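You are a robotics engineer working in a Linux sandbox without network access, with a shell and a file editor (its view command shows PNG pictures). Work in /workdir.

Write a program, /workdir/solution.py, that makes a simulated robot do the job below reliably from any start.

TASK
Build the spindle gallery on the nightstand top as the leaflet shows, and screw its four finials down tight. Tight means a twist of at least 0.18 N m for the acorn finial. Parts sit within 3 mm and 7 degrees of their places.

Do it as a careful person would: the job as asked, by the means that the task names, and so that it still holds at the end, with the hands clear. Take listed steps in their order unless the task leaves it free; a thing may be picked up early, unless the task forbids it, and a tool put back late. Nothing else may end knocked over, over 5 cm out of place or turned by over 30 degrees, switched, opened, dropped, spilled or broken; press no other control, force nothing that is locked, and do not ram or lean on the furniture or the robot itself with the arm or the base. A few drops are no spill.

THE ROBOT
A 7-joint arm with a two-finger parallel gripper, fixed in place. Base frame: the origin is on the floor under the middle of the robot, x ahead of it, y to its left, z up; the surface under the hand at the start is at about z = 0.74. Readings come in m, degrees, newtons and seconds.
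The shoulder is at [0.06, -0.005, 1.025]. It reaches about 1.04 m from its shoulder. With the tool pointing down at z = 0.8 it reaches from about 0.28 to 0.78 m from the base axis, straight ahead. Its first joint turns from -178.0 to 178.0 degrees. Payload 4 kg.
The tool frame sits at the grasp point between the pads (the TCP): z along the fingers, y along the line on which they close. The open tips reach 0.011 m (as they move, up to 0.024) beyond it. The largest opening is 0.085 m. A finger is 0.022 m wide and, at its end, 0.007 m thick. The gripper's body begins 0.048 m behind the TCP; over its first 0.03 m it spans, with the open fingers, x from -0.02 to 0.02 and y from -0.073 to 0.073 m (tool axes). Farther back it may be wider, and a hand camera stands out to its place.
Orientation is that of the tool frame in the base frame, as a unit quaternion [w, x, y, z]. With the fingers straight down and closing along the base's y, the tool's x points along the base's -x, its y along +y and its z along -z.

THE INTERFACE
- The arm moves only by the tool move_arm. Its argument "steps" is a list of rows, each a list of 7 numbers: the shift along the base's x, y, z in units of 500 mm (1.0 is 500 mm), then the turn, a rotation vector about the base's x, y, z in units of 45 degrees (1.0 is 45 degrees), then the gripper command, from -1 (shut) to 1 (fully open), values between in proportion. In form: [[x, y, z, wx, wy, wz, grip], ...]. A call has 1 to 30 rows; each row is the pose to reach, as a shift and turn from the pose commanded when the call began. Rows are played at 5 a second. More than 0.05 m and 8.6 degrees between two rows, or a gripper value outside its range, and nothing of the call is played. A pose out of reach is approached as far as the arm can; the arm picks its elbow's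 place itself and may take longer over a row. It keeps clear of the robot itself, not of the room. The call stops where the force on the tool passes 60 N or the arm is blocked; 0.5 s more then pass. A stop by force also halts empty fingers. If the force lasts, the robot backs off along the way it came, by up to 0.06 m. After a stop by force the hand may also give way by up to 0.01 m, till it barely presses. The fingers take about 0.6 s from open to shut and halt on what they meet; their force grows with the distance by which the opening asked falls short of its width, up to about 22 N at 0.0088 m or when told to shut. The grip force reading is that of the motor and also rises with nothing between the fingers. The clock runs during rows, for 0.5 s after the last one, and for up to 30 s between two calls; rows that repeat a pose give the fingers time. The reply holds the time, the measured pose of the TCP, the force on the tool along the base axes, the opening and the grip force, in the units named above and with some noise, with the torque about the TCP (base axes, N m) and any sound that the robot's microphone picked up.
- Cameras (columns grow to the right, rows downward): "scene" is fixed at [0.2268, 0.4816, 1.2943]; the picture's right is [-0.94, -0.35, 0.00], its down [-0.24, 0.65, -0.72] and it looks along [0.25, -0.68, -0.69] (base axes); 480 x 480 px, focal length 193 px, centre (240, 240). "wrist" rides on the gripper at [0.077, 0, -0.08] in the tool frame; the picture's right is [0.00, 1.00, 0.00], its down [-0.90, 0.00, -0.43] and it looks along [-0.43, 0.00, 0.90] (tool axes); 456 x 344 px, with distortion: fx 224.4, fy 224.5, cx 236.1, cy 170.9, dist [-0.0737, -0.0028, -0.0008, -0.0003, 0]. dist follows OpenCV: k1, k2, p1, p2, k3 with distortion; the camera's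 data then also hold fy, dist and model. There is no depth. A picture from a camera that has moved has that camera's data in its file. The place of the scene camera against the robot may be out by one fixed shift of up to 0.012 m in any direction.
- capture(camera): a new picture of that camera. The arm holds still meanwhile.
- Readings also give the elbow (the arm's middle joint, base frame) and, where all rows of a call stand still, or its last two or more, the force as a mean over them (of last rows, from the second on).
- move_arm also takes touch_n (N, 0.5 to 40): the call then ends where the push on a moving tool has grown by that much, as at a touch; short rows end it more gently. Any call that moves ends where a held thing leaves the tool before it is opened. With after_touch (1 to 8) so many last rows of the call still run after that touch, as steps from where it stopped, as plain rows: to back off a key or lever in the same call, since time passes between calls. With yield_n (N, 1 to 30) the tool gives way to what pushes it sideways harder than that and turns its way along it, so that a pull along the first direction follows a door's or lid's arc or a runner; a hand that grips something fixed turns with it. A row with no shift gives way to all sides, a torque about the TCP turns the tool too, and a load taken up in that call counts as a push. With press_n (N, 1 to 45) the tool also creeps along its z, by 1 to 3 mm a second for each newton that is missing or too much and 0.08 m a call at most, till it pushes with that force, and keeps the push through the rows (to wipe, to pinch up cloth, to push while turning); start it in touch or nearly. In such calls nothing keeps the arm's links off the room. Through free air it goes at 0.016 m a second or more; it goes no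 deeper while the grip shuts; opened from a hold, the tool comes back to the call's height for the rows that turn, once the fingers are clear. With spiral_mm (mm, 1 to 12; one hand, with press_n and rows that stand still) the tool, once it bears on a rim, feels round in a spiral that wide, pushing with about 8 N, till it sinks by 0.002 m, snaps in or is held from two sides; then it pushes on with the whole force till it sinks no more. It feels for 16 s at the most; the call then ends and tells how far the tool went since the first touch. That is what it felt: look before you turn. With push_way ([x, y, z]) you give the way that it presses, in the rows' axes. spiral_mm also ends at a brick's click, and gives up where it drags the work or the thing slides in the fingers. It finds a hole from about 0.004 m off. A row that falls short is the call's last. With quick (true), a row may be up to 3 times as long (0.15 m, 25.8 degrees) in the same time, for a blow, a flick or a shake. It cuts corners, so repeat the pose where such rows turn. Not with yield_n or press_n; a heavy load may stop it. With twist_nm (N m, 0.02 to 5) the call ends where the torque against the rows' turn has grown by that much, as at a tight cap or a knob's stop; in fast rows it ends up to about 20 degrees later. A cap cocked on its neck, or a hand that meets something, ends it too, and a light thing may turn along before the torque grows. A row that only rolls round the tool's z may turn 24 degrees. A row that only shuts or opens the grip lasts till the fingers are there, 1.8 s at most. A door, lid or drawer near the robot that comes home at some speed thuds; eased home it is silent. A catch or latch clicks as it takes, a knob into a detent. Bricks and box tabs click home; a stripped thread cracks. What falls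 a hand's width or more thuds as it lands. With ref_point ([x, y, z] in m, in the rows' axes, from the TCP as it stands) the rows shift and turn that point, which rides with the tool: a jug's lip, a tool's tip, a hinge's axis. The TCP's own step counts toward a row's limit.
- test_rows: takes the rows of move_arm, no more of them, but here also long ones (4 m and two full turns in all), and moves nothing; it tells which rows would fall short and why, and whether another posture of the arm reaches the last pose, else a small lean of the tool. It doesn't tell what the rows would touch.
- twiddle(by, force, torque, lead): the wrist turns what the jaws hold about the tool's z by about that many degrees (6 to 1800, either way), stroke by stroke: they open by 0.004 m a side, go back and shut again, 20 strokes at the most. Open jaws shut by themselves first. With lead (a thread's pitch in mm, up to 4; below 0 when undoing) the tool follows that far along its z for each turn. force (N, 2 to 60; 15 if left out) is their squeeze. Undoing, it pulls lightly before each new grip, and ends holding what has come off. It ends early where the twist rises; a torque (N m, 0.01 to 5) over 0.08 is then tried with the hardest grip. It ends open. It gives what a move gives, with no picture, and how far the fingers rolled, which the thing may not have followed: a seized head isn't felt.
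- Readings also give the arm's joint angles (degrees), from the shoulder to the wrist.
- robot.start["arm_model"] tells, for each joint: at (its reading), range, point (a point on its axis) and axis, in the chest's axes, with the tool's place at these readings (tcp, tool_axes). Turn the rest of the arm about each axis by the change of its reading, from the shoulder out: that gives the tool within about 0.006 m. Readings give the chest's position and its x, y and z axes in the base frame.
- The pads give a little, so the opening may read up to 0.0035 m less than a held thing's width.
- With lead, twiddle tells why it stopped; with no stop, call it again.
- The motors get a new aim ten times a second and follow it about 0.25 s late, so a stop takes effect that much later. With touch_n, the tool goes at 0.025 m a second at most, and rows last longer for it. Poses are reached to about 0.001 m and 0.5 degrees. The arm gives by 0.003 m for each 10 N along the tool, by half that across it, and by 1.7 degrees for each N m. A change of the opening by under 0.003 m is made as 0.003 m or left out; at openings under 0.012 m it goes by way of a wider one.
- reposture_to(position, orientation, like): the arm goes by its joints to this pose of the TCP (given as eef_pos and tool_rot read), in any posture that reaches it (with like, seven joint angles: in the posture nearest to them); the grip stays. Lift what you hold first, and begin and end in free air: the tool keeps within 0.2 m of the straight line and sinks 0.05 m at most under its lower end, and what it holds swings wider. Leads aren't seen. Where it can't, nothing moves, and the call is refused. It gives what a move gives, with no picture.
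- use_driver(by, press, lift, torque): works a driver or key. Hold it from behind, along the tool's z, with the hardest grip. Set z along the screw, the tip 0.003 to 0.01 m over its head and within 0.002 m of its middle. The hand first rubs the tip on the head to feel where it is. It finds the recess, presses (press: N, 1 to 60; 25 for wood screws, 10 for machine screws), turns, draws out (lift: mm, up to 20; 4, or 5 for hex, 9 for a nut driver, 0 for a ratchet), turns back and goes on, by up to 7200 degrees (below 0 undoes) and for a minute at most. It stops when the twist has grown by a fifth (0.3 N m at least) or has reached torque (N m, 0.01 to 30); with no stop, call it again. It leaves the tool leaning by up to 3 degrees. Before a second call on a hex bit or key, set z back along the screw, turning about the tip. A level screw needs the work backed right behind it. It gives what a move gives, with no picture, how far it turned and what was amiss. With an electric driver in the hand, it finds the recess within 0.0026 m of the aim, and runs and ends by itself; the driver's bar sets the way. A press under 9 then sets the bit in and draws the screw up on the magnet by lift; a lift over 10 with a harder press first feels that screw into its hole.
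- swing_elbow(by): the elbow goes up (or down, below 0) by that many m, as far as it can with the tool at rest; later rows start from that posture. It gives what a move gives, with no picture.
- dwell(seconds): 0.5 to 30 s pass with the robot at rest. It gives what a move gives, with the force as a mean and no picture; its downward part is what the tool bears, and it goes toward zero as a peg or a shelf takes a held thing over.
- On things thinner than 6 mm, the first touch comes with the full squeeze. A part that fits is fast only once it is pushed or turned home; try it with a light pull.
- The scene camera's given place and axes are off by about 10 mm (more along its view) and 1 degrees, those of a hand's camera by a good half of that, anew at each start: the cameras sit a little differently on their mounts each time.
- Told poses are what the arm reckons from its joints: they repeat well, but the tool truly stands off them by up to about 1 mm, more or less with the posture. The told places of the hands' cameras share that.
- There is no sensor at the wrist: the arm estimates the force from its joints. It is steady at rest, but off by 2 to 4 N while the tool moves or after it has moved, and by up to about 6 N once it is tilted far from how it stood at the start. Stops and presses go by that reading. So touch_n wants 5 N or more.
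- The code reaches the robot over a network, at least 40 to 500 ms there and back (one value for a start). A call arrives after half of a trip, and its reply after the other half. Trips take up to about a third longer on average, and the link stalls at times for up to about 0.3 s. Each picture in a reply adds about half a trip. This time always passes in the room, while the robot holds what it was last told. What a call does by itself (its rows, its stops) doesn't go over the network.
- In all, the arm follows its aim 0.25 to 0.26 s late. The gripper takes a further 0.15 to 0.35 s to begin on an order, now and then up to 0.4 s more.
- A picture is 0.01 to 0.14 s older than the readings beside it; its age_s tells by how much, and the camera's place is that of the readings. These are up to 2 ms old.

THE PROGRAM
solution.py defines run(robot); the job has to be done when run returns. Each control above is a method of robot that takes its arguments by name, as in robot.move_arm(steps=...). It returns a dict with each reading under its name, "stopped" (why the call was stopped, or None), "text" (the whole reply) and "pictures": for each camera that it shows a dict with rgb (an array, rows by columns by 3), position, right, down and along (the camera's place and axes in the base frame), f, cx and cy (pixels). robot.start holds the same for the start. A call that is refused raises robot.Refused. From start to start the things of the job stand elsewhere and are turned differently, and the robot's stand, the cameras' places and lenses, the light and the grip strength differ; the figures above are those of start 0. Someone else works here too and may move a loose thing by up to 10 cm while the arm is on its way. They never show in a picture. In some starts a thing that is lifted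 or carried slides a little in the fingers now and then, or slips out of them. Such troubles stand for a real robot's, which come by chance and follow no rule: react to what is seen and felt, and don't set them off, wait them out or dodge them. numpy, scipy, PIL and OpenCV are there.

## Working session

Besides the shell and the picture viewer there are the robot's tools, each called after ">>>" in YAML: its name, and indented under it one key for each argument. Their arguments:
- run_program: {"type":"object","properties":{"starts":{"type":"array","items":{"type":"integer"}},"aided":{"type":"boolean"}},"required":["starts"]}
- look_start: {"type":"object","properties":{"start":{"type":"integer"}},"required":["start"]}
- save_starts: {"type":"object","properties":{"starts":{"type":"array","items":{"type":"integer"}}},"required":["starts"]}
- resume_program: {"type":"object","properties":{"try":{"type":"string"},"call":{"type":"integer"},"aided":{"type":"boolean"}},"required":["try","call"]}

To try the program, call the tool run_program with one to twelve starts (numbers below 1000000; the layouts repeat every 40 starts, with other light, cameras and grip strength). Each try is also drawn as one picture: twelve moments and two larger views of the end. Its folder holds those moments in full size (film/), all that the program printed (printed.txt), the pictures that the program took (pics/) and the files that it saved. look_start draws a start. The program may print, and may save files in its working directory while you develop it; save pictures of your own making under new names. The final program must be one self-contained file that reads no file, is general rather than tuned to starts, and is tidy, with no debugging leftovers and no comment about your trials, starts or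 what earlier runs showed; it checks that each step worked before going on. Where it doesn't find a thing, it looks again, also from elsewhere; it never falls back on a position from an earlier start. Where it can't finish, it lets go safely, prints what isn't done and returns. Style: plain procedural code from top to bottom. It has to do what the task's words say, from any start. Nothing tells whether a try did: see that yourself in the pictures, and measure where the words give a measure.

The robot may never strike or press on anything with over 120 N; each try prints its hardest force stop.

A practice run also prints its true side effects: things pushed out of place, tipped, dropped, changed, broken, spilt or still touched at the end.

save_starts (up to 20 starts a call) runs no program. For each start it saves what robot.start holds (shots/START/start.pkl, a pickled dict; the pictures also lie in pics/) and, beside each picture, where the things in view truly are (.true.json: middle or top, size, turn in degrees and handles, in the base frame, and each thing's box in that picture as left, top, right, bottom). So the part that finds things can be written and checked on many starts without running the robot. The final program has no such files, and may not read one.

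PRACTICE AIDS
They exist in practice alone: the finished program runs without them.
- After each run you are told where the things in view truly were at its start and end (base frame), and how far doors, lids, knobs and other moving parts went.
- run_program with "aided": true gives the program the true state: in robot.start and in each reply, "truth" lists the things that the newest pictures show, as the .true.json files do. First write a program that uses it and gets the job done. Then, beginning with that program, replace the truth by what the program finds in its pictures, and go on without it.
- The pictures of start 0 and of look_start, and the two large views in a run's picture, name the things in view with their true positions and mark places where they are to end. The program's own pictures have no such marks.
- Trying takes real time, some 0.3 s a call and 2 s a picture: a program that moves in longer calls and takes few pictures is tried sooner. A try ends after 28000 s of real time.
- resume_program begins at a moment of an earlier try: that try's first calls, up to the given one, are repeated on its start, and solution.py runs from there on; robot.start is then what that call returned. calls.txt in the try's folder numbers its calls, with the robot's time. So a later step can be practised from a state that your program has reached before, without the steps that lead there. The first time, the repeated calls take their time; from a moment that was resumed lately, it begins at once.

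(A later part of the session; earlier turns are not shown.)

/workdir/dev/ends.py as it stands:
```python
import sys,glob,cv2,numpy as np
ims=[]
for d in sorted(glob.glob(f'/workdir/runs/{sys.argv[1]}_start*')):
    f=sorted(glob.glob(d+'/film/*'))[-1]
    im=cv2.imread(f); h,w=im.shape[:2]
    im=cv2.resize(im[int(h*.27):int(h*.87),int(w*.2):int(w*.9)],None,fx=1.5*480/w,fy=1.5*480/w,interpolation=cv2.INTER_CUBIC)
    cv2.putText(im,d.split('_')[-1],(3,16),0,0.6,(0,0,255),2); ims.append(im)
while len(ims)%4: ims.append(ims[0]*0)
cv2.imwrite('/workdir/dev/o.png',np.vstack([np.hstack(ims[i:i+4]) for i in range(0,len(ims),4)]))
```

View /workdir/dev/o.png

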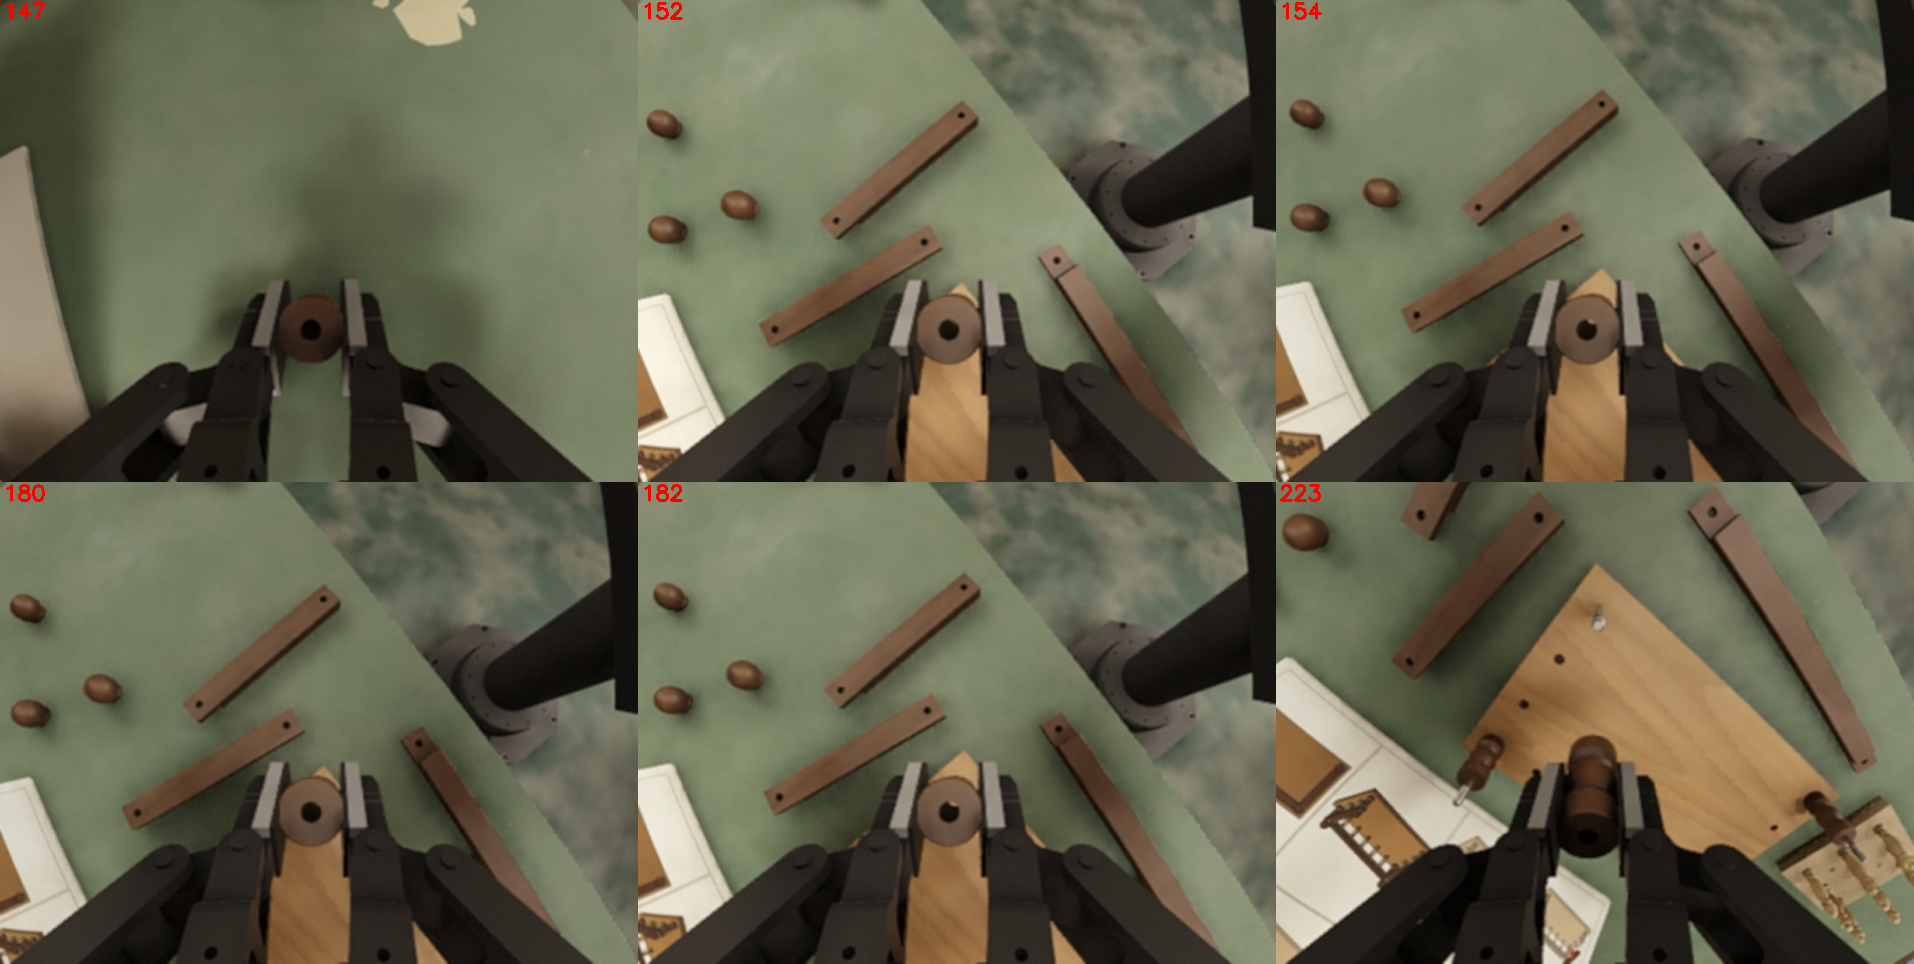

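>>> run_program:
  starts: [168,169,170,171,172,173,174,175,176,177,178,179]
  aided: false

```text
start 168: the program ran to its end; ended at 2010 s after 643 calls; force stops 0; side effects: none; picture: runs/072_start168/film.png
truly, at the start (base frame, m): nightstand top middle [0.602, 0.136, 0.787], turned 86.0 degrees; corner post middle [0.537, -0.131, 0.765], turned 125.0 degrees; corner post middle [0.532, -0.367, 0.765], turned -38.0 degrees; corner post middle [0.457, -0.141, 0.765], turned -12.0 degrees; corner post middle [0.611, -0.193, 0.765], turned -42.0 degrees; turned spindle middle [0.495, 0.47, 0.783], turned -90.0 degrees; turned spindle middle [0.495, 0.425, 0.783], turned -90.0 degrees; turned spindle middle [0.495, 0.38, 0.783], turned -90.0 degrees; turned spindle middle [0.54, 0.47, 0.783], turned -90.0 degrees; turned spindle middle [0.54, 0.425, 0.783], turned -90.0 degrees; turned spindle middle [0.54, 0.38, 0.783], turned -90.0 degrees; turned spindle middle [0.585, 0.47, 0.783], turned -90.0 degrees; turned spindle middle [0.585, 0.425, 0.783], turned -90.0 degrees; turned spindle middle [0.585, 0.38, 0.783], turned -90.0 degrees; long rail middle [0.45, 0.039, 0.748], turned -87.0 degrees; short rail middle [0.727, -0.187, 0.748], turned 158.0 degrees
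truly, at the end (base frame, m): nightstand top middle [0.602, 0.137, 0.787], turned 86.0 degrees; corner post middle [0.539, 0.277, 0.783], turned -95.0 degrees; corner post middle [0.683, 0.267, 0.783], turned 39.0 degrees; corner post middle [0.521, 0.007, 0.783], turned -132.0 degrees; corner post middle [0.665, -0.002, 0.783], turned -86.0 degrees; turned spindle middle [0.617, 0.001, 0.783], turned -136.0 degrees; turned spindle middle [0.635, 0.27, 0.783], turned -105.0 degrees; turned spindle middle [0.587, 0.273, 0.783], turned -105.0 degrees; turned spindle middle [0.569, 0.004, 0.783], turned -134.0 degrees; long rail middle [0.53, 0.142, 0.816], turned -94.0 degrees; short rail middle [0.611, 0.272, 0.816], turned 176.0 degrees; short rail middle [0.593, 0.003, 0.816], turned 176.0 degrees; acorn finial middle [0.539, 0.277, 0.839], turned 119.0 degrees; acorn finial middle [0.665, -0.002, 0.839], turned -137.0 degrees; acorn finial middle [0.683, 0.267, 0.839], turned 113.0 degrees; acorn finial middle [0.521, 0.007, 0.839], turned 166.0 degrees
Trouble: the grip missed a short rail.

start 169: the program ran to its end; ended at 1982 s after 595 calls; force stops 0; side effects: none; picture: runs/072_start169/film.png
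truly, at the start (base frame, m): nightstand top middle [0.479, 0.21, 0.787], turned -97.0 degrees; corner post middle [0.403, -0.321, 0.765], turned -31.0 degrees; corner post middle [0.355, -0.186, 0.765], turned 169.0 degrees; corner post middle [0.501, 0.015, 0.765], turned 99.0 degrees; corner post middle [0.372, -0.143, 0.765], turned 171.0 degrees; turned spindle middle [0.345, 0.52, 0.783], turned -90.0 degrees; turned spindle middle [0.345, 0.475, 0.783], turned -90.0 degrees; turned spindle middle [0.345, 0.43, 0.783], turned -90.0 degrees; turned spindle middle [0.39, 0.52, 0.783], turned -90.0 degrees; turned spindle middle [0.39, 0.475, 0.783], turned -90.0 degrees; turned spindle middle [0.39, 0.43, 0.783], turned -90.0 degrees; turned spindle middle [0.435, 0.52, 0.783], turned -90.0 degrees; turned spindle middle [0.435, 0.475, 0.783], turned -90.0 degrees; turned spindle middle [0.435, 0.43, 0.783], turned -90.0 degrees; long rail middle [0.303, 0.242, 0.748], turned 101.0 degrees; short rail middle [0.353, 0.0, 0.748], turned -4.0 degrees
truly, at the end (base frame, m): nightstand top middle [0.478, 0.212, 0.787], turned -97.0 degrees; corner post middle [0.39, 0.087, 0.783], turned -123.0 degrees; corner post middle [0.533, 0.069, 0.783], turned 147.0 degrees; corner post middle [0.423, 0.355, 0.783], turned -175.0 degrees; turned spindle middle [0.518, 0.343, 0.783], turned -106.0 degrees; turned spindle middle [0.47, 0.349, 0.783], turned -97.0 degrees; long rail middle [0.549, 0.203, 0.816], turned 83.0 degrees; short rail middle [0.494, 0.346, 0.816], turned -7.0 degrees; short rail middle [0.461, 0.078, 0.816], turned -7.0 degrees; acorn finial middle [0.39, 0.087, 0.839], turned 112.0 degrees; acorn finial middle [0.533, 0.069, 0.839], turned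 -129.0 degrees; acorn finial middle [0.566, 0.337, 0.839], turned -30.0 degrees; acorn finial middle [0.423, 0.355, 0.839], turned 129.0 degrees; leaflet middle [0.751, 0.291, 0.873], turned -90.0 degrees

start 170: the program ran to its end; ended at 1926 s after 631 calls; force stops 0; side effects: none; picture: runs/072_start170/film.png
truly, at the start (base frame, m): nightstand top middle [0.484, 0.146, 0.787], turned -91.0 degrees; corner post middle [0.449, -0.039, 0.765], turned 164.0 degrees; corner post middle [0.321, 0.099, 0.765], turned -43.0 degrees; corner post middle [0.603, -0.165, 0.765], turned 18.0 degrees; corner post middle [0.389, -0.046, 0.765], turned -141.0 degrees; turned spindle middle [0.395, 0.47, 0.783], turned -90.0 degrees; turned spindle middle [0.395, 0.425, 0.783], turned -90.0 degrees; turned spindle middle [0.395, 0.38, 0.783], turned -90.0 degrees; turned spindle middle [0.44, 0.47, 0.783], turned -90.0 degrees; turned spindle middle [0.44, 0.425, 0.783], turned -90.0 degrees; turned spindle middle [0.44, 0.38, 0.783], turned -90.0 degrees; turned spindle middle [0.485, 0.47, 0.783], turned -90.0 degrees; turned spindle middle [0.485, 0.425, 0.783], turned -90.0 degrees; turned spindle middle [0.485, 0.38, 0.783], turned -90.0 degrees; long rail middle [0.362, 0.15, 0.748], turned -90.0 degrees; short rail middle [0.511, -0.089, 0.748], turned -180.0 degrees
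truly, at the end (base frame, m): nightstand top middle [0.481, 0.145, 0.787], turned -91.0 degrees; corner post middle [0.412, 0.282, 0.783], turned -32.0 degrees; turned spindle middle [0.508, 0.279, 0.783], turned -110.0 degrees; turned spindle middle [0.46, 0.28, 0.783], turned -104.0 degrees; long rail middle [0.553, 0.143, 0.816], turned -91.0 degrees; short rail middle [0.484, 0.28, 0.816], turned -1.0 degrees; short rail middle [0.479, 0.01, 0.816], turned -1.0 degrees; acorn finial middle [0.412, 0.281, 0.839], turned -102.0 degrees; acorn finial middle [0.406, 0.011, 0.839], turned 128.0 degrees; acorn finial middle [0.55, 0.008, 0.839], turned 114.0 degrees; acorn finial middle [0.556, 0.278, 0.839], turned -87.0 degrees; leaflet middle [0.805, 0.175, 0.873], turned -77.0 degrees
Trouble: a post slipped out of the fingers.

start 171: the program ran to its end; ended at 2032 s after 652 calls; force stops 0; side effects: none; picture: runs/072_start171/film.png
truly, at the start (base frame, m): nightstand top middle [0.489, 0.084, 0.787], turned -97.0 degrees; corner post middle [0.31, -0.351, 0.765], turned -148.0 degrees; corner post middle [0.599, -0.232, 0.765], turned -39.0 degrees; corner post middle [0.479, -0.424, 0.765], turned 42.0 degrees; corner post middle [0.432, -0.289, 0.765], turned 115.0 degrees; turned spindle middle [0.345, 0.42, 0.783], turned -90.0 degrees; turned spindle middle [0.345, 0.375, 0.783], turned -90.0 degrees; turned spindle middle [0.345, 0.33, 0.783], turned -90.0 degrees; turned spindle middle [0.39, 0.42, 0.783], turned -90.0 degrees; turned spindle middle [0.39, 0.375, 0.783], turned -90.0 degrees; turned spindle middle [0.39, 0.33, 0.783], turned -90.0 degrees; turned spindle middle [0.435, 0.42, 0.783], turned -90.0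 degrees; turned spindle middle [0.435, 0.375, 0.783], turned -90.0 degrees; turned spindle middle [0.435, 0.33, 0.783], turned -90.0 degrees; long rail middle [0.327, 0.14, 0.748], turned -83.0 degrees; short rail middle [0.43, -0.117, 0.748], turned -4.0 degrees
truly, at the end (base frame, m): nightstand top middle [0.488, 0.085, 0.787], turned -98.0 degrees; corner post middle [0.436, 0.229, 0.783], turned 119.0 degrees; corner post middle [0.397, -0.038, 0.783], turned -60.0 degrees; turned spindle middle [0.531, 0.215, 0.783], turned -118.0 degrees; turned spindle middle [0.484, 0.223, 0.783], turned -108.0 degrees; long rail middle [0.559, 0.075, 0.816], turned -98.0 degrees; short rail middle [0.508, 0.219, 0.816], turned -8.0 degrees; short rail middle [0.468, -0.048, 0.816], turned -8.0 degrees; acorn finial middle [0.397, -0.038, 0.839], turned 160.0 degrees; acorn finial middle [0.579, 0.208, 0.839], turned 148.0 degrees; acorn finial middle [0.54, -0.059, 0.839], turned -177.0 degrees; acorn finial middle [0.436, 0.229, 0.839], turned 109.0 degrees; leaflet middle [0.768, 0.165, 0.873], turned -88.0 degrees
Trouble: the grip missed a short rail.

start 172: the program ran to its end; ended at 4042 s after 1516 calls; force stops 0; side effects: none; picture: runs/072_start172/film.png
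truly, at the start (base frame, m): nightstand top middle [0.336, 0.509, 0.787], turned 150.0 degrees; corner post middle [0.346, 0.227, 0.765], turned -132.0 degrees; corner post middle [0.682, 0.339, 0.765], turned -106.0 degrees; corner post middle [0.733, 0.273, 0.765], turned -42.0 degrees; corner post middle [0.422, 0.245, 0.765], turned 111.0 degrees; turned spindle middle [0.017, 0.612, 0.783], turned -45.0 degrees; turned spindle middle [0.049, 0.58, 0.783], turned -45.0 degrees; turned spindle middle [0.081, 0.548, 0.783], turned -45.0 degrees; turned spindle middle [0.049, 0.643, 0.783], turned -45.0 degrees; turned spindle middle [0.081, 0.612, 0.783], turned -45.0 degrees; turned spindle middle [0.113, 0.58, 0.783], turned -45.0 degrees; turned spindle middle [0.081, 0.675, 0.783], turned -45.0 degrees; turned spindle middle [0.113, 0.644, 0.783], turned -45.0 degrees; turned spindle middle [0.145, 0.612, 0.783], turned -45.0 degrees; long rail middle [0.222, 0.379, 0.748], turned -44.0 degrees; short rail middle [0.526, 0.377, 0.748], turned 28.0 degrees
truly, at the end (base frame, m): nightstand top middle [0.335, 0.507, 0.787], turned 149.0 degrees; corner post middle [0.488, 0.5, 0.783], turned -132.0 degrees; turned spindle middle [0.438, 0.417, 0.783], turned -115.0 degrees; turned spindle middle [0.463, 0.459, 0.783], turned -81.0 degrees; long rail middle [0.298, 0.446, 0.816], turned -31.0 degrees; short rail middle [0.22, 0.577, 0.816], turned -121.0 degrees; short rail middle [0.451, 0.438, 0.816], turned -121.0 degrees; acorn finial middle [0.182, 0.515, 0.839], turned 3.0 degrees; acorn finial middle [0.488, 0.499, 0.839], turned 177.0 degrees; acorn finial middle [0.414, 0.376, 0.839], turned -31.0 degrees; acorn finial middle [0.256, 0.639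, 0.839], turned -42.0 degrees
Trouble: a spindle slipped out of the fingers.
Trouble: a spindle is not in its place.
Trouble: a spindle slipped out of the fingers.
Trouble: a spindle slipped out of the fingers.
Trouble: a spindle is not in its place.
Trouble: a spindle slipped out of the fingers.
Trouble: a spindle slipped out of the fingers.
Trouble: a spindle slipped out of the fingers.
Trouble: a spindle is not in its place.
Trouble: a short rail slipped out of the fingers.
Trouble: a short rail slipped out of the fingers.

start 173: the program ran to its end; ended at 2095 s after 603 calls; force stops 0; side effects: none; picture: runs/072_start173/film.png
truly, at the start (base frame, m): nightstand top middle [0.479, 0.173, 0.787], turned -105.0 degrees; corner post middle [0.394, -0.119, 0.765], turned 13.0 degrees; corner post middle [0.441, -0.051, 0.765], turned -173.0 degrees; corner post middle [0.549, -0.297, 0.765], turned -11.0 degrees; corner post middle [0.303, -0.3, 0.765], turned -44.0 degrees; turned spindle middle [0.345, 0.52, 0.783], turned -90.0 degrees; turned spindle middle [0.345, 0.475, 0.783], turned -90.0 degrees; turned spindle middle [0.345, 0.43, 0.783], turned -90.0 degrees; turned spindle middle [0.39, 0.52, 0.783], turned -90.0 degrees; turned spindle middle [0.39, 0.475, 0.783], turned -90.0 degrees; turned spindle middle [0.39, 0.43, 0.783], turned -90.0 degrees; turned spindle middle [0.435, 0.52, 0.783], turned -90.0 degrees; turned spindle middle [0.435, 0.475, 0.783], turned -90.0 degrees; turned spindle middle [0.435, 0.43, 0.783], turned -90.0 degrees; long rail middle [0.289, 0.205, 0.748], turned -89.0 degrees; short rail middle [0.627, -0.098, 0.748], turned -7.0 degrees
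truly, at the end (base frame, m): nightstand top middle [0.478, 0.172, 0.787], turned -105.0 degrees; corner post middle [0.584, 0.283, 0.783], turned 55.0 degrees; corner post middle [0.512, 0.023, 0.783], turned 124.0 degrees; corner post middle [0.373, 0.062, 0.783], turned -129.0 degrees; corner post middle [0.445, 0.322, 0.783], turned 122.0 degrees; turned spindle middle [0.538, 0.296, 0.783], turned -105.0 degrees; turned spindle middle [0.466, 0.036, 0.783], turned -135.0 degrees; turned spindle middle [0.419, 0.049, 0.783], turned -135.0 degrees; turned spindle middle [0.491, 0.309, 0.783], turned -105.0 degrees; long rail middle [0.548, 0.153, 0.816], turned -105.0 degrees; short rail middle [0.515, 0.303, 0.816], turned -15.0 degrees; short rail middle [0.443, 0.042, 0.816], turned -15.0 degrees; acorn finial middle [0.445, 0.322, 0.839], turned -151.0 degrees; acorn finial middle [0.584, 0.283, 0.839], turned 165.0 degrees; acorn finial middle [0.373, 0.062, 0.839], turned 35.0 degrees; acorn finial middle [0.512, 0.023, 0.839], turned -133.0 degrees

start 174: the program ran to its end; ended at 1942 s after 649 calls; force stops 0; side effects: none; picture: runs/072_start174/film.png
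truly, at the start (base frame, m): nightstand top middle [0.525, 0.216, 0.787], turned -82.0 degrees; corner post middle [0.405, -0.251, 0.765], turned -21.0 degrees; corner post middle [0.37, -0.189, 0.765], turned 144.0 degrees; corner post middle [0.712, -0.164, 0.765], turned 13.0 degrees; corner post middle [0.611, -0.012, 0.765], turned 20.0 degrees; turned spindle middle [0.395, 0.52, 0.783], turned -90.0 degrees; turned spindle middle [0.395, 0.475, 0.783], turned -90.0 degrees; turned spindle middle [0.395, 0.43, 0.783], turned -90.0 degrees; turned spindle middle [0.44, 0.52, 0.783], turned -90.0 degrees; turned spindle middle [0.44, 0.475, 0.783], turned -90.0 degrees; turned spindle middle [0.44, 0.43, 0.783], turned -90.0 degrees; turned spindle middle [0.485, 0.52, 0.783], turned -90.0 degrees; turned spindle middle [0.485, 0.475, 0.783], turned -90.0 degrees; turned spindle middle [0.485, 0.43, 0.783], turned -90.0 degrees; long rail middle [0.353, 0.25, 0.748], turned 103.0 degrees; short rail middle [0.456, -0.008, 0.748], turned 9.0 degrees
truly, at the end (base frame, m): nightstand top middle [0.524, 0.215, 0.787], turned -82.0 degrees; corner post middle [0.614, 0.092, 0.783], turned -27.0 degrees; corner post middle [0.577, 0.359, 0.783], turned -134.0 degrees; corner post middle [0.471, 0.072, 0.783], turned -99.0 degrees; corner post middle [0.435, 0.339, 0.783], turned 158.0 degrees; turned spindle middle [0.53, 0.353, 0.783], turned -101.0 degrees; turned spindle middle [0.595, 0.225, 0.783], turned -91.0 degrees; turned spindle middle [0.583, 0.314, 0.783], turned -81.0 degrees; turned spindle middle [0.608, 0.136, 0.783], turned -81.0 degrees; turned spindle middle [0.589, 0.27, 0.783], turned -91.0 degrees; turned spindle middle [0.482, 0.346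, 0.783], turned -101.0 degrees; turned spindle middle [0.602, 0.181, 0.783], turned -91.0 degrees; long rail middle [0.595, 0.225, 0.816], turned 98.0 degrees; short rail middle [0.542, 0.082, 0.816], turned 8.0 degrees; short rail middle [0.506, 0.349, 0.816], turned 8.0 degrees; acorn finial middle [0.471, 0.072, 0.839], turned -95.0 degrees
Trouble: something is in the way at a short rail.

start 175: the program ran to its end; ended at 1934 s after 614 calls; force stops 0; side effects: none; picture: runs/072_start175/film.png
truly, at the start (base frame, m): nightstand top middle [0.539, 0.276, 0.787], turned -75.0 degrees; corner post middle [0.477, -0.165, 0.765], turned -72.0 degrees; corner post middle [0.359, -0.191, 0.765], turned -170.0 degrees; corner post middle [0.424, 0.05, 0.765], turned -37.0 degrees; corner post middle [0.722, -0.004, 0.765], turned -79.0 degrees; turned spindle middle [0.395, 0.57, 0.783], turned -90.0 degrees; turned spindle middle [0.395, 0.525, 0.783], turned -90.0 degrees; turned spindle middle [0.395, 0.48, 0.783], turned -90.0 degrees; turned spindle middle [0.44, 0.57, 0.783], turned -90.0 degrees; turned spindle middle [0.44, 0.525, 0.783], turned -90.0 degrees; turned spindle middle [0.44, 0.48, 0.783], turned -90.0 degrees; turned spindle middle [0.485, 0.57, 0.783], turned -90.0 degrees; turned spindle middle [0.485, 0.525, 0.783], turned -90.0 degrees; turned spindle middle [0.485, 0.48, 0.783], turned -90.0 degrees; long rail middle [0.348, 0.071, 0.748], turned 77.0 degrees; short rail middle [0.584, 0.034, 0.748], turned 0.0 degrees
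truly, at the end (base frame, m): nightstand top middle [0.538, 0.274, 0.787], turned -75.0 degrees; corner post middle [0.434, 0.387, 0.783], turned 97.0 degrees; corner post middle [0.574, 0.424, 0.783], turned -57.0 degrees; corner post middle [0.642, 0.162, 0.783], turned -78.0 degrees; corner post middle [0.503, 0.125, 0.783], turned 153.0 degrees; turned spindle middle [0.528, 0.411, 0.783], turned -95.0 degrees; turned spindle middle [0.608, 0.292, 0.783], turned -85.0 degrees; turned spindle middle [0.586, 0.38, 0.783], turned -75.0 degrees; turned spindle middle [0.631, 0.205, 0.783], turned -75.0 degrees; turned spindle middle [0.597, 0.336, 0.783], turned -85.0 degrees; turned spindle middle [0.481, 0.399, 0.783], turned -94.0 degrees; turned spindle middle [0.62, 0.249, 0.783], turned -84.0 degrees; long rail middle [0.608, 0.293, 0.816], turned 105.0 degrees; short rail middle [0.573, 0.144, 0.816], turned 15.0 degrees; short rail middle [0.505, 0.406, 0.816], turned 15.0 degrees; acorn finial middle [0.435, 0.387, 0.839], turned -114.0 degrees
Trouble: the grip missed a finial.

start 176: the program ran to its end; ended at 1997 s after 608 calls; force stops 0; side effects: none; picture: runs/072_start176/film.png
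truly, at the start (base frame, m): nightstand top middle [0.457, 0.23, 0.787], turned -90.0 degrees; corner post middle [0.305, -0.014, 0.765], turned -113.0 degrees; corner post middle [0.321, -0.068, 0.765], turned -51.0 degrees; corner post middle [0.382, -0.099, 0.765], turned 29.0 degrees; corner post middle [0.46, -0.08, 0.765], turned 141.0 degrees; turned spindle middle [0.345, 0.57, 0.783], turned -90.0 degrees; turned spindle middle [0.345, 0.525, 0.783], turned -90.0 degrees; turned spindle middle [0.345, 0.48, 0.783], turned -90.0 degrees; turned spindle middle [0.39, 0.57, 0.783], turned -90.0 degrees; turned spindle middle [0.39, 0.525, 0.783], turned -90.0 degrees; turned spindle middle [0.39, 0.48, 0.783], turned -90.0 degrees; turned spindle middle [0.435, 0.57, 0.783], turned -90.0 degrees; turned spindle middle [0.435, 0.525, 0.783], turned -90.0 degrees; turned spindle middle [0.435, 0.48, 0.783], turned -90.0 degrees; long rail middle [0.306, 0.276, 0.748], turned -89.0 degrees; short rail middle [0.473, 0.031, 0.748], turned -4.0 degrees
truly, at the end (base frame, m): nightstand top middle [0.457, 0.23, 0.787], turned -91.0 degrees; corner post middle [0.387, 0.365, 0.783], turned 173.0 degrees; corner post middle [0.384, 0.095, 0.783], turned 12.0 degrees; turned spindle middle [0.483, 0.365, 0.783], turned -100.0 degrees; turned spindle middle [0.435, 0.365, 0.783], turned -100.0 degrees; long rail middle [0.529, 0.229, 0.816], turned -91.0 degrees; short rail middle [0.459, 0.365, 0.816], turned -1.0 degrees; short rail middle [0.456, 0.095, 0.816], turned 0.0 degrees; acorn finial middle [0.383, 0.095, 0.839], turned -62.0 degrees; acorn finial middle [0.531, 0.364, 0.839], turned -20.0 degrees; acorn finial middle [0.527, 0.094, 0.839], turned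 157.0 degrees; acorn finial middle [0.387, 0.365, 0.839], turned -86.0 degrees; leaflet middle [0.771, 0.219, 0.873], turned -78.0 degrees

start 177: the program ran to its end; ended at 2149 s after 608 calls; force stops 0; side effects: none; picture: runs/072_start177/film.png
truly, at the start (base frame, m): nightstand top middle [0.301, 0.527, 0.787], turned 144.0 degrees; corner post middle [0.556, 0.172, 0.765], turned -100.0 degrees; corner post middle [0.515, 0.118, 0.765], turned -73.0 degrees; corner post middle [0.563, 0.418, 0.765], turned -121.0 degrees; corner post middle [0.617, 0.174, 0.765], turned -27.0 degrees; turned spindle middle [-0.018, 0.647, 0.783], turned -45.0 degrees; turned spindle middle [0.014, 0.615, 0.783], turned -45.0 degrees; turned spindle middle [0.046, 0.583, 0.783], turned -45.0 degrees; turned spindle middle [0.014, 0.679, 0.783], turned -45.0 degrees; turned spindle middle [0.046, 0.647, 0.783], turned -45.0 degrees; turned spindle middle [0.078, 0.615, 0.783], turned -45.0 degrees; turned spindle middle [0.046, 0.711, 0.783], turned -45.0 degrees; turned spindle middle [0.078, 0.679, 0.783], turned -45.0 degrees; turned spindle middle [0.109, 0.647, 0.783], turned -45.0 degrees; long rail middle [0.252, 0.329, 0.748], turned -47.0 degrees; short rail middle [0.417, 0.34, 0.748], turned 36.0 degrees
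truly, at the end (base frame, m): nightstand top middle [0.301, 0.526, 0.787], turned 144.0 degrees; corner post middle [0.149, 0.548, 0.783], turned 59.0 degrees; corner post middle [0.367, 0.388, 0.783], turned -175.0 degrees; corner post middle [0.452, 0.505, 0.783], turned -39.0 degrees; turned spindle middle [0.395, 0.427, 0.783], turned -86.0 degrees; turned spindle middle [0.206, 0.625, 0.783], turned -66.0 degrees; turned spindle middle [0.424, 0.466, 0.783], turned -78.0 degrees; long rail middle [0.258, 0.468, 0.816], turned -36.0 degrees; short rail middle [0.192, 0.606, 0.816], turned -126.0 degrees; short rail middle [0.41, 0.446, 0.816], turned -126.0 degrees; acorn finial middle [0.149, 0.548, 0.839], turned 95.0 degrees; acorn finial middle [0.235, 0.664, 0.839], turned -25.0 degrees; acorn finial middle [0.452, 0.504, 0.839], turned -105.0 degrees; acorn finial middle [0.367, 0.388, 0.839], turned 49.0 degrees

start 178: the program ran to its end; ended at 2223 s after 636 calls; force stops 0; side effects: none; picture: runs/072_start178/film.png
truly, at the start (base frame, m): nightstand top middle [0.405, 0.475, 0.787], turned -58.0 degrees; corner post middle [0.6, 0.122, 0.765], turned 85.0 degrees; corner post middle [0.638, 0.066, 0.765], turned 48.0 degrees; corner post middle [0.566, 0.172, 0.765], turned 151.0 degrees; corner post middle [0.674, 0.348, 0.765], turned -80.0 degrees; turned spindle middle [0.088, 0.612, 0.783], turned -45.0 degrees; turned spindle middle [0.12, 0.58, 0.783], turned -45.0 degrees; turned spindle middle [0.152, 0.548, 0.783], turned -45.0 degrees; turned spindle middle [0.12, 0.644, 0.783], turned -45.0 degrees; turned spindle middle [0.152, 0.612, 0.783], turned -45.0 degrees; turned spindle middle [0.184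, 0.58, 0.783], turned -45.0 degrees; turned spindle middle [0.152, 0.675, 0.783], turned -45.0 degrees; turned spindle middle [0.184, 0.644, 0.783], turned -45.0 degrees; turned spindle middle [0.215, 0.612, 0.783], turned -45.0 degrees; long rail middle [0.267, 0.397, 0.748], turned -45.0 degrees; short rail middle [0.518, 0.261, 0.748], turned 65.0 degrees
truly, at the end (base frame, m): nightstand top middle [0.404, 0.468, 0.787], turned -57.0 degrees; corner post middle [0.27, 0.542, 0.783], turned -159.0 degrees; corner post middle [0.39, 0.62, 0.783], turned -141.0 degrees; corner post middle [0.417, 0.315, 0.783], turned 145.0 degrees; turned spindle middle [0.489, 0.47, 0.783], turned -58.0 degrees; turned spindle middle [0.44, 0.545, 0.783], turned -58.0 degrees; turned spindle middle [0.415, 0.583, 0.783], turned -48.0 degrees; turned spindle middle [0.31, 0.568, 0.783], turned -68.0 degrees; turned spindle middle [0.514, 0.432, 0.783], turned -46.0 degrees; turned spindle middle [0.464, 0.508, 0.783], turned -58.0 degrees; turned spindle middle [0.35, 0.595, 0.783], turned -68.0 degrees; long rail middle [0.464, 0.508, 0.816], turned -57.0 degrees; short rail middle [0.33, 0.581, 0.816], turned 33.0 degrees; short rail middle [0.478, 0.355, 0.816], turned 33.0 degrees; acorn finial middle [0.39, 0.62, 0.839], turned -68.0 degrees; acorn finial middle [0.418, 0.316, 0.839], turned 15.0 degrees

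start 179: the program ran to its end; ended at 1942 s after 631 calls; force stops 0; side effects: none; picture: runs/072_start179/film.png
truly, at the start (base frame, m): nightstand top middle [0.361, 0.515, 0.787], turned -58.0 degrees; corner post middle [0.54, 0.179, 0.765], turned -82.0 degrees; corner post middle [0.773, 0.176, 0.765], turned 158.0 degrees; corner post middle [0.647, 0.097, 0.765], turned -178.0 degrees; corner post middle [0.614, 0.052, 0.765], turned -172.0 degrees; turned spindle middle [0.053, 0.647, 0.783], turned -45.0 degrees; turned spindle middle [0.085, 0.615, 0.783], turned -45.0 degrees; turned spindle middle [0.117, 0.583, 0.783], turned -45.0 degrees; turned spindle middle [0.085, 0.679, 0.783], turned -45.0 degrees; turned spindle middle [0.117, 0.647, 0.783], turned -45.0 degrees; turned spindle middle [0.148, 0.615, 0.783], turned -45.0 degrees; turned spindle middle [0.117, 0.711, 0.783], turned -45.0 degrees; turned spindle middle [0.148, 0.679, 0.783], turned -45.0 degrees; turned spindle middle [0.18, 0.647, 0.783], turned -45.0 degrees; long rail middle [0.242, 0.404, 0.748], turned -41.0 degrees; short rail middle [0.491, 0.348, 0.748], turned 37.0 degrees
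truly, at the end (base frame, m): nightstand top middle [0.36, 0.486, 0.787], turned -59.0 degrees; corner post middle [0.351, 0.639, 0.783], turned -34.0 degrees; corner post middle [0.369, 0.333, 0.783], turned 33.0 degrees; corner post middle [0.228, 0.564, 0.783], turned -21.0 degrees; turned spindle middle [0.445, 0.485, 0.783], turned -68.0 degrees; turned spindle middle [0.398, 0.562, 0.783], turned -58.0 degrees; turned spindle middle [0.375, 0.601, 0.783], turned -49.0 degrees; turned spindle middle [0.269, 0.589, 0.783], turned -59.0 degrees; turned spindle middle [0.468, 0.447, 0.783], turned -49.0 degrees; turned spindle middle [0.422, 0.524, 0.783], turned -59.0 degrees; turned spindle middle [0.31, 0.614, 0.783], turned -60.0 degrees; long rail middle [0.422, 0.524, 0.816], turned -59.0 degrees; short rail middle [0.29, 0.602, 0.816], turned 31.0 degrees; short rail middle [0.431, 0.371, 0.816], turned 31.0 degrees; acorn finial middle [0.492, 0.408, 0.839], turned 153.0 degrees; acorn finial middle [0.369, 0.333, 0.839], turned -35.0 degrees
```

```bash
cd /workdir && (grep -l "Not \(done\|proved\)\|Stopped" runs/072*/printed.txt || echo "none unfinished"); python3 dev/ends.py 072; python3 - <<'E'
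import cv2,numpy as np,glob
fs=sorted(glob.glob('runs/072_start172/pics/*_wrist.png'),key=lambda f:int(f.split('/')[-1].split('_')[0]))
print(len(fs))
ims=[]
for f in fs[-24:]:
    im=cv2.imread(f); im=(255*(im/255.)**0.8).astype('u1')
    im=cv2.resize(im,None,fx=0.72,fy=0.72,interpolation=cv2.INTER_AREA)
    cv2.putText(im,f.split('/')[-1].split('_')[0],(3,18),0,0.6,(0,0,255),2); ims.append(im)
cv2.imwrite('dev/o2.png',np.vstack([np.hstack(ims[i:i+6]) for i in range(0,24,6)]))
E
```

```text
none unfinished
267
```

View /workdir/dev/o.png

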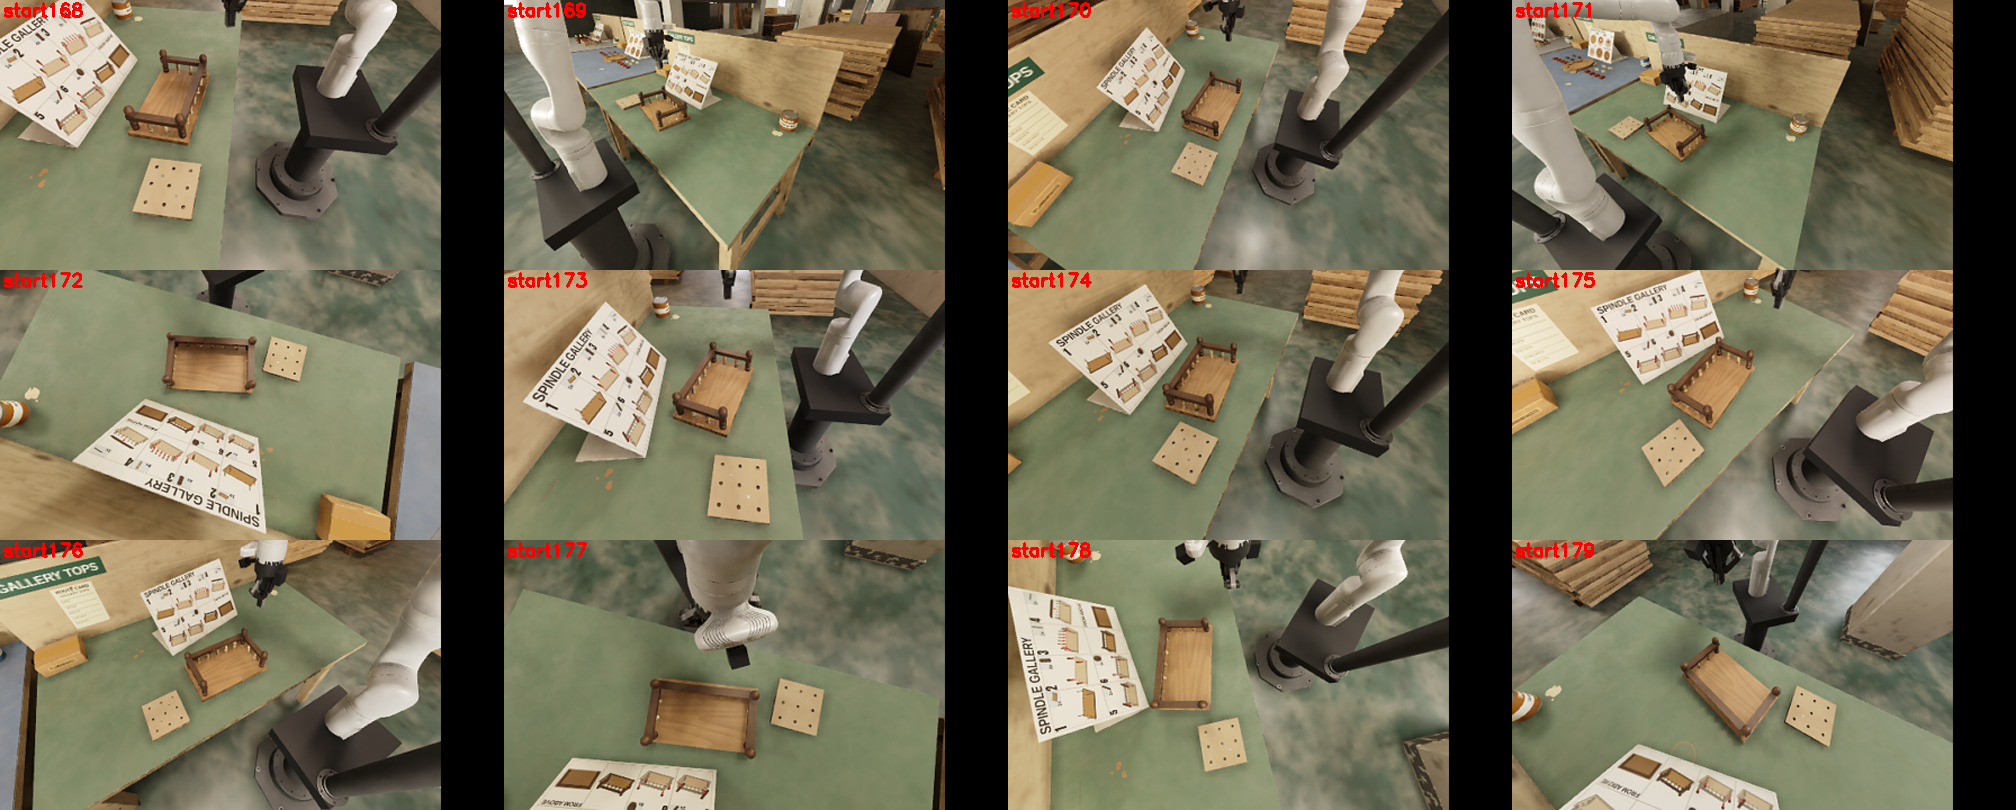

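View /workdir/dev/o2.png

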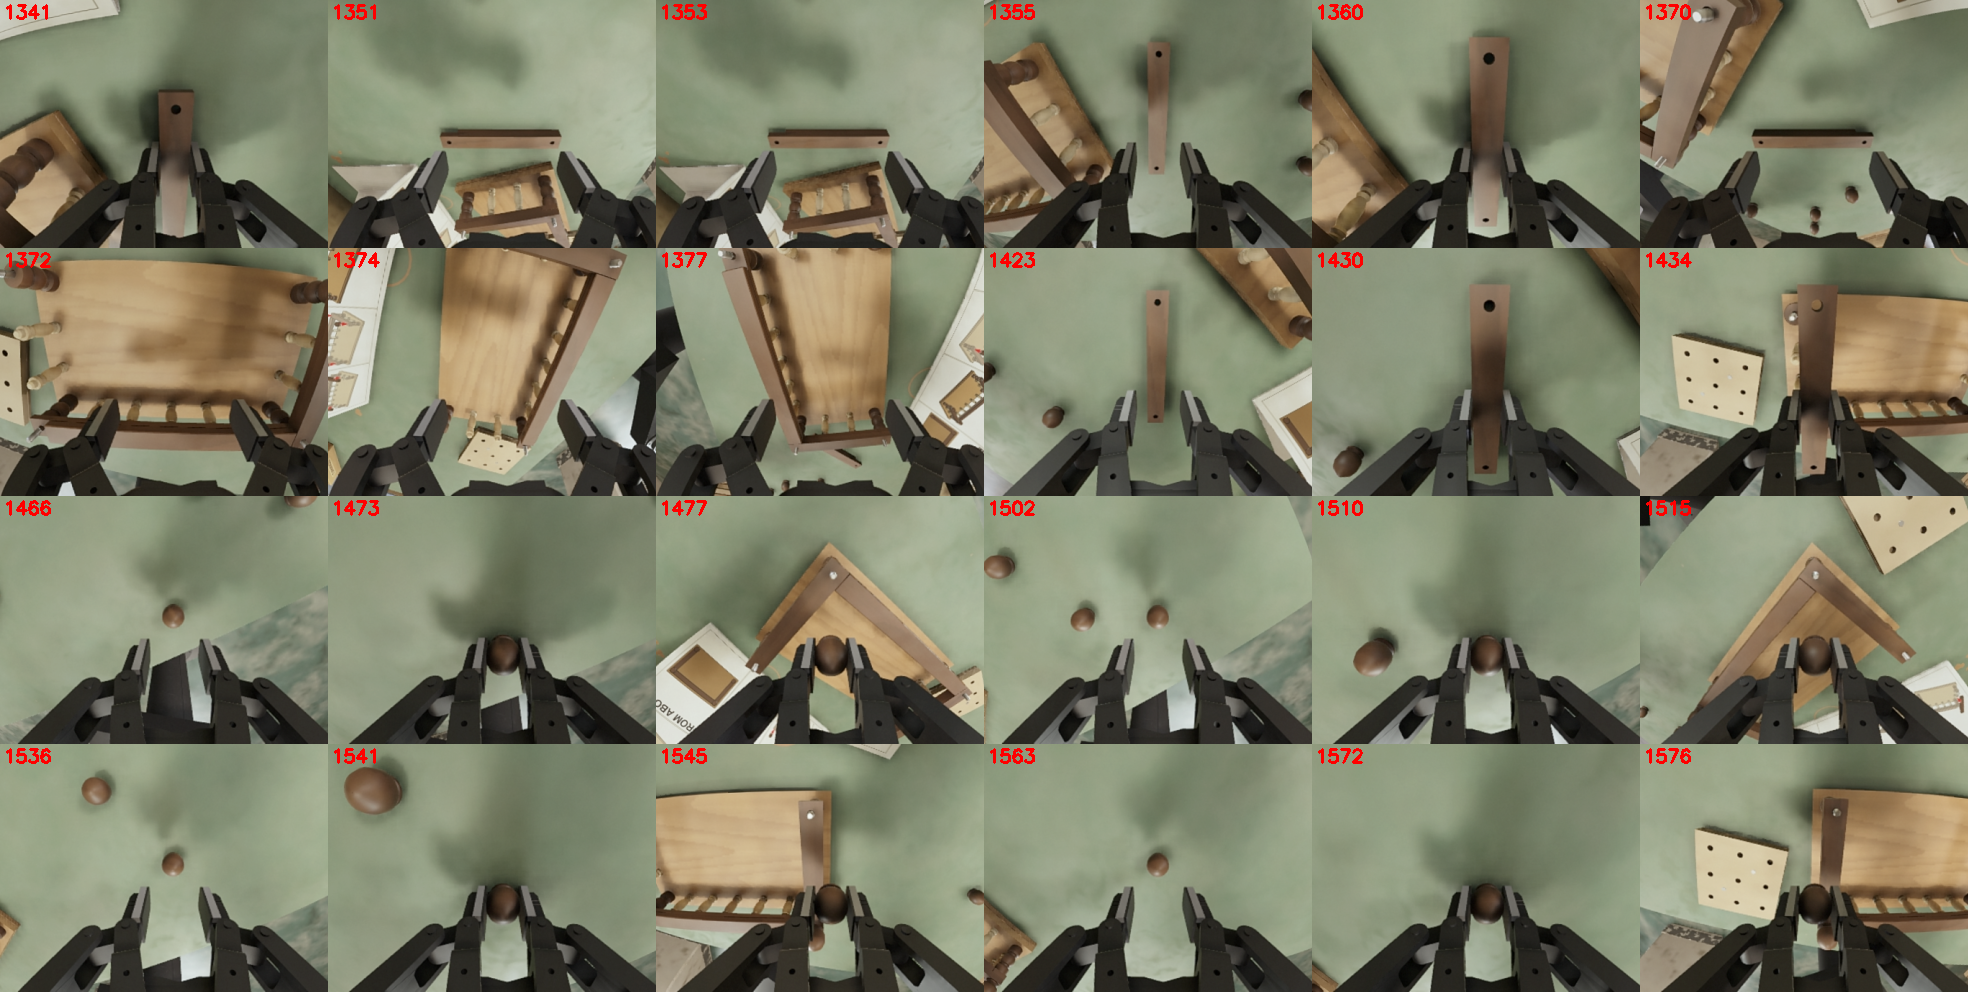

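```bash
cd /workdir && md5sum solution.py runs/07[12]_*/solution.py | awk '{print $1}' | sort | uniq -c; cat runs/07[12]_*/printed.txt | sort | uniq -c; grep -l slipped runs/07[12]_*/printed.txt; python3 -m py_compile solution.py && echo compiles
```

```text
     25 bdb7154be20442eb6513f0013af6d422
      1 Trouble: a finial is not where it was.
      1 Trouble: a post is not in its place.
      3 Trouble: a post slipped out of the fingers.
      2 Trouble: a short rail slipped out of the fingers.
      3 Trouble: a spindle is not in its place.
      7 Trouble: a spindle slipped out of the fingers.
      2 Trouble: something is in the way at a short rail.
      3 Trouble: the grip missed a finial.
      2 Trouble: the grip missed a short rail.
      2 Trouble: the nightstand top does not show where it was.
runs/071_start161/printed.txt
runs/071_start163/printed.txt
runs/072_start170/printed.txt
runs/072_start172/printed.txt
compiles
```

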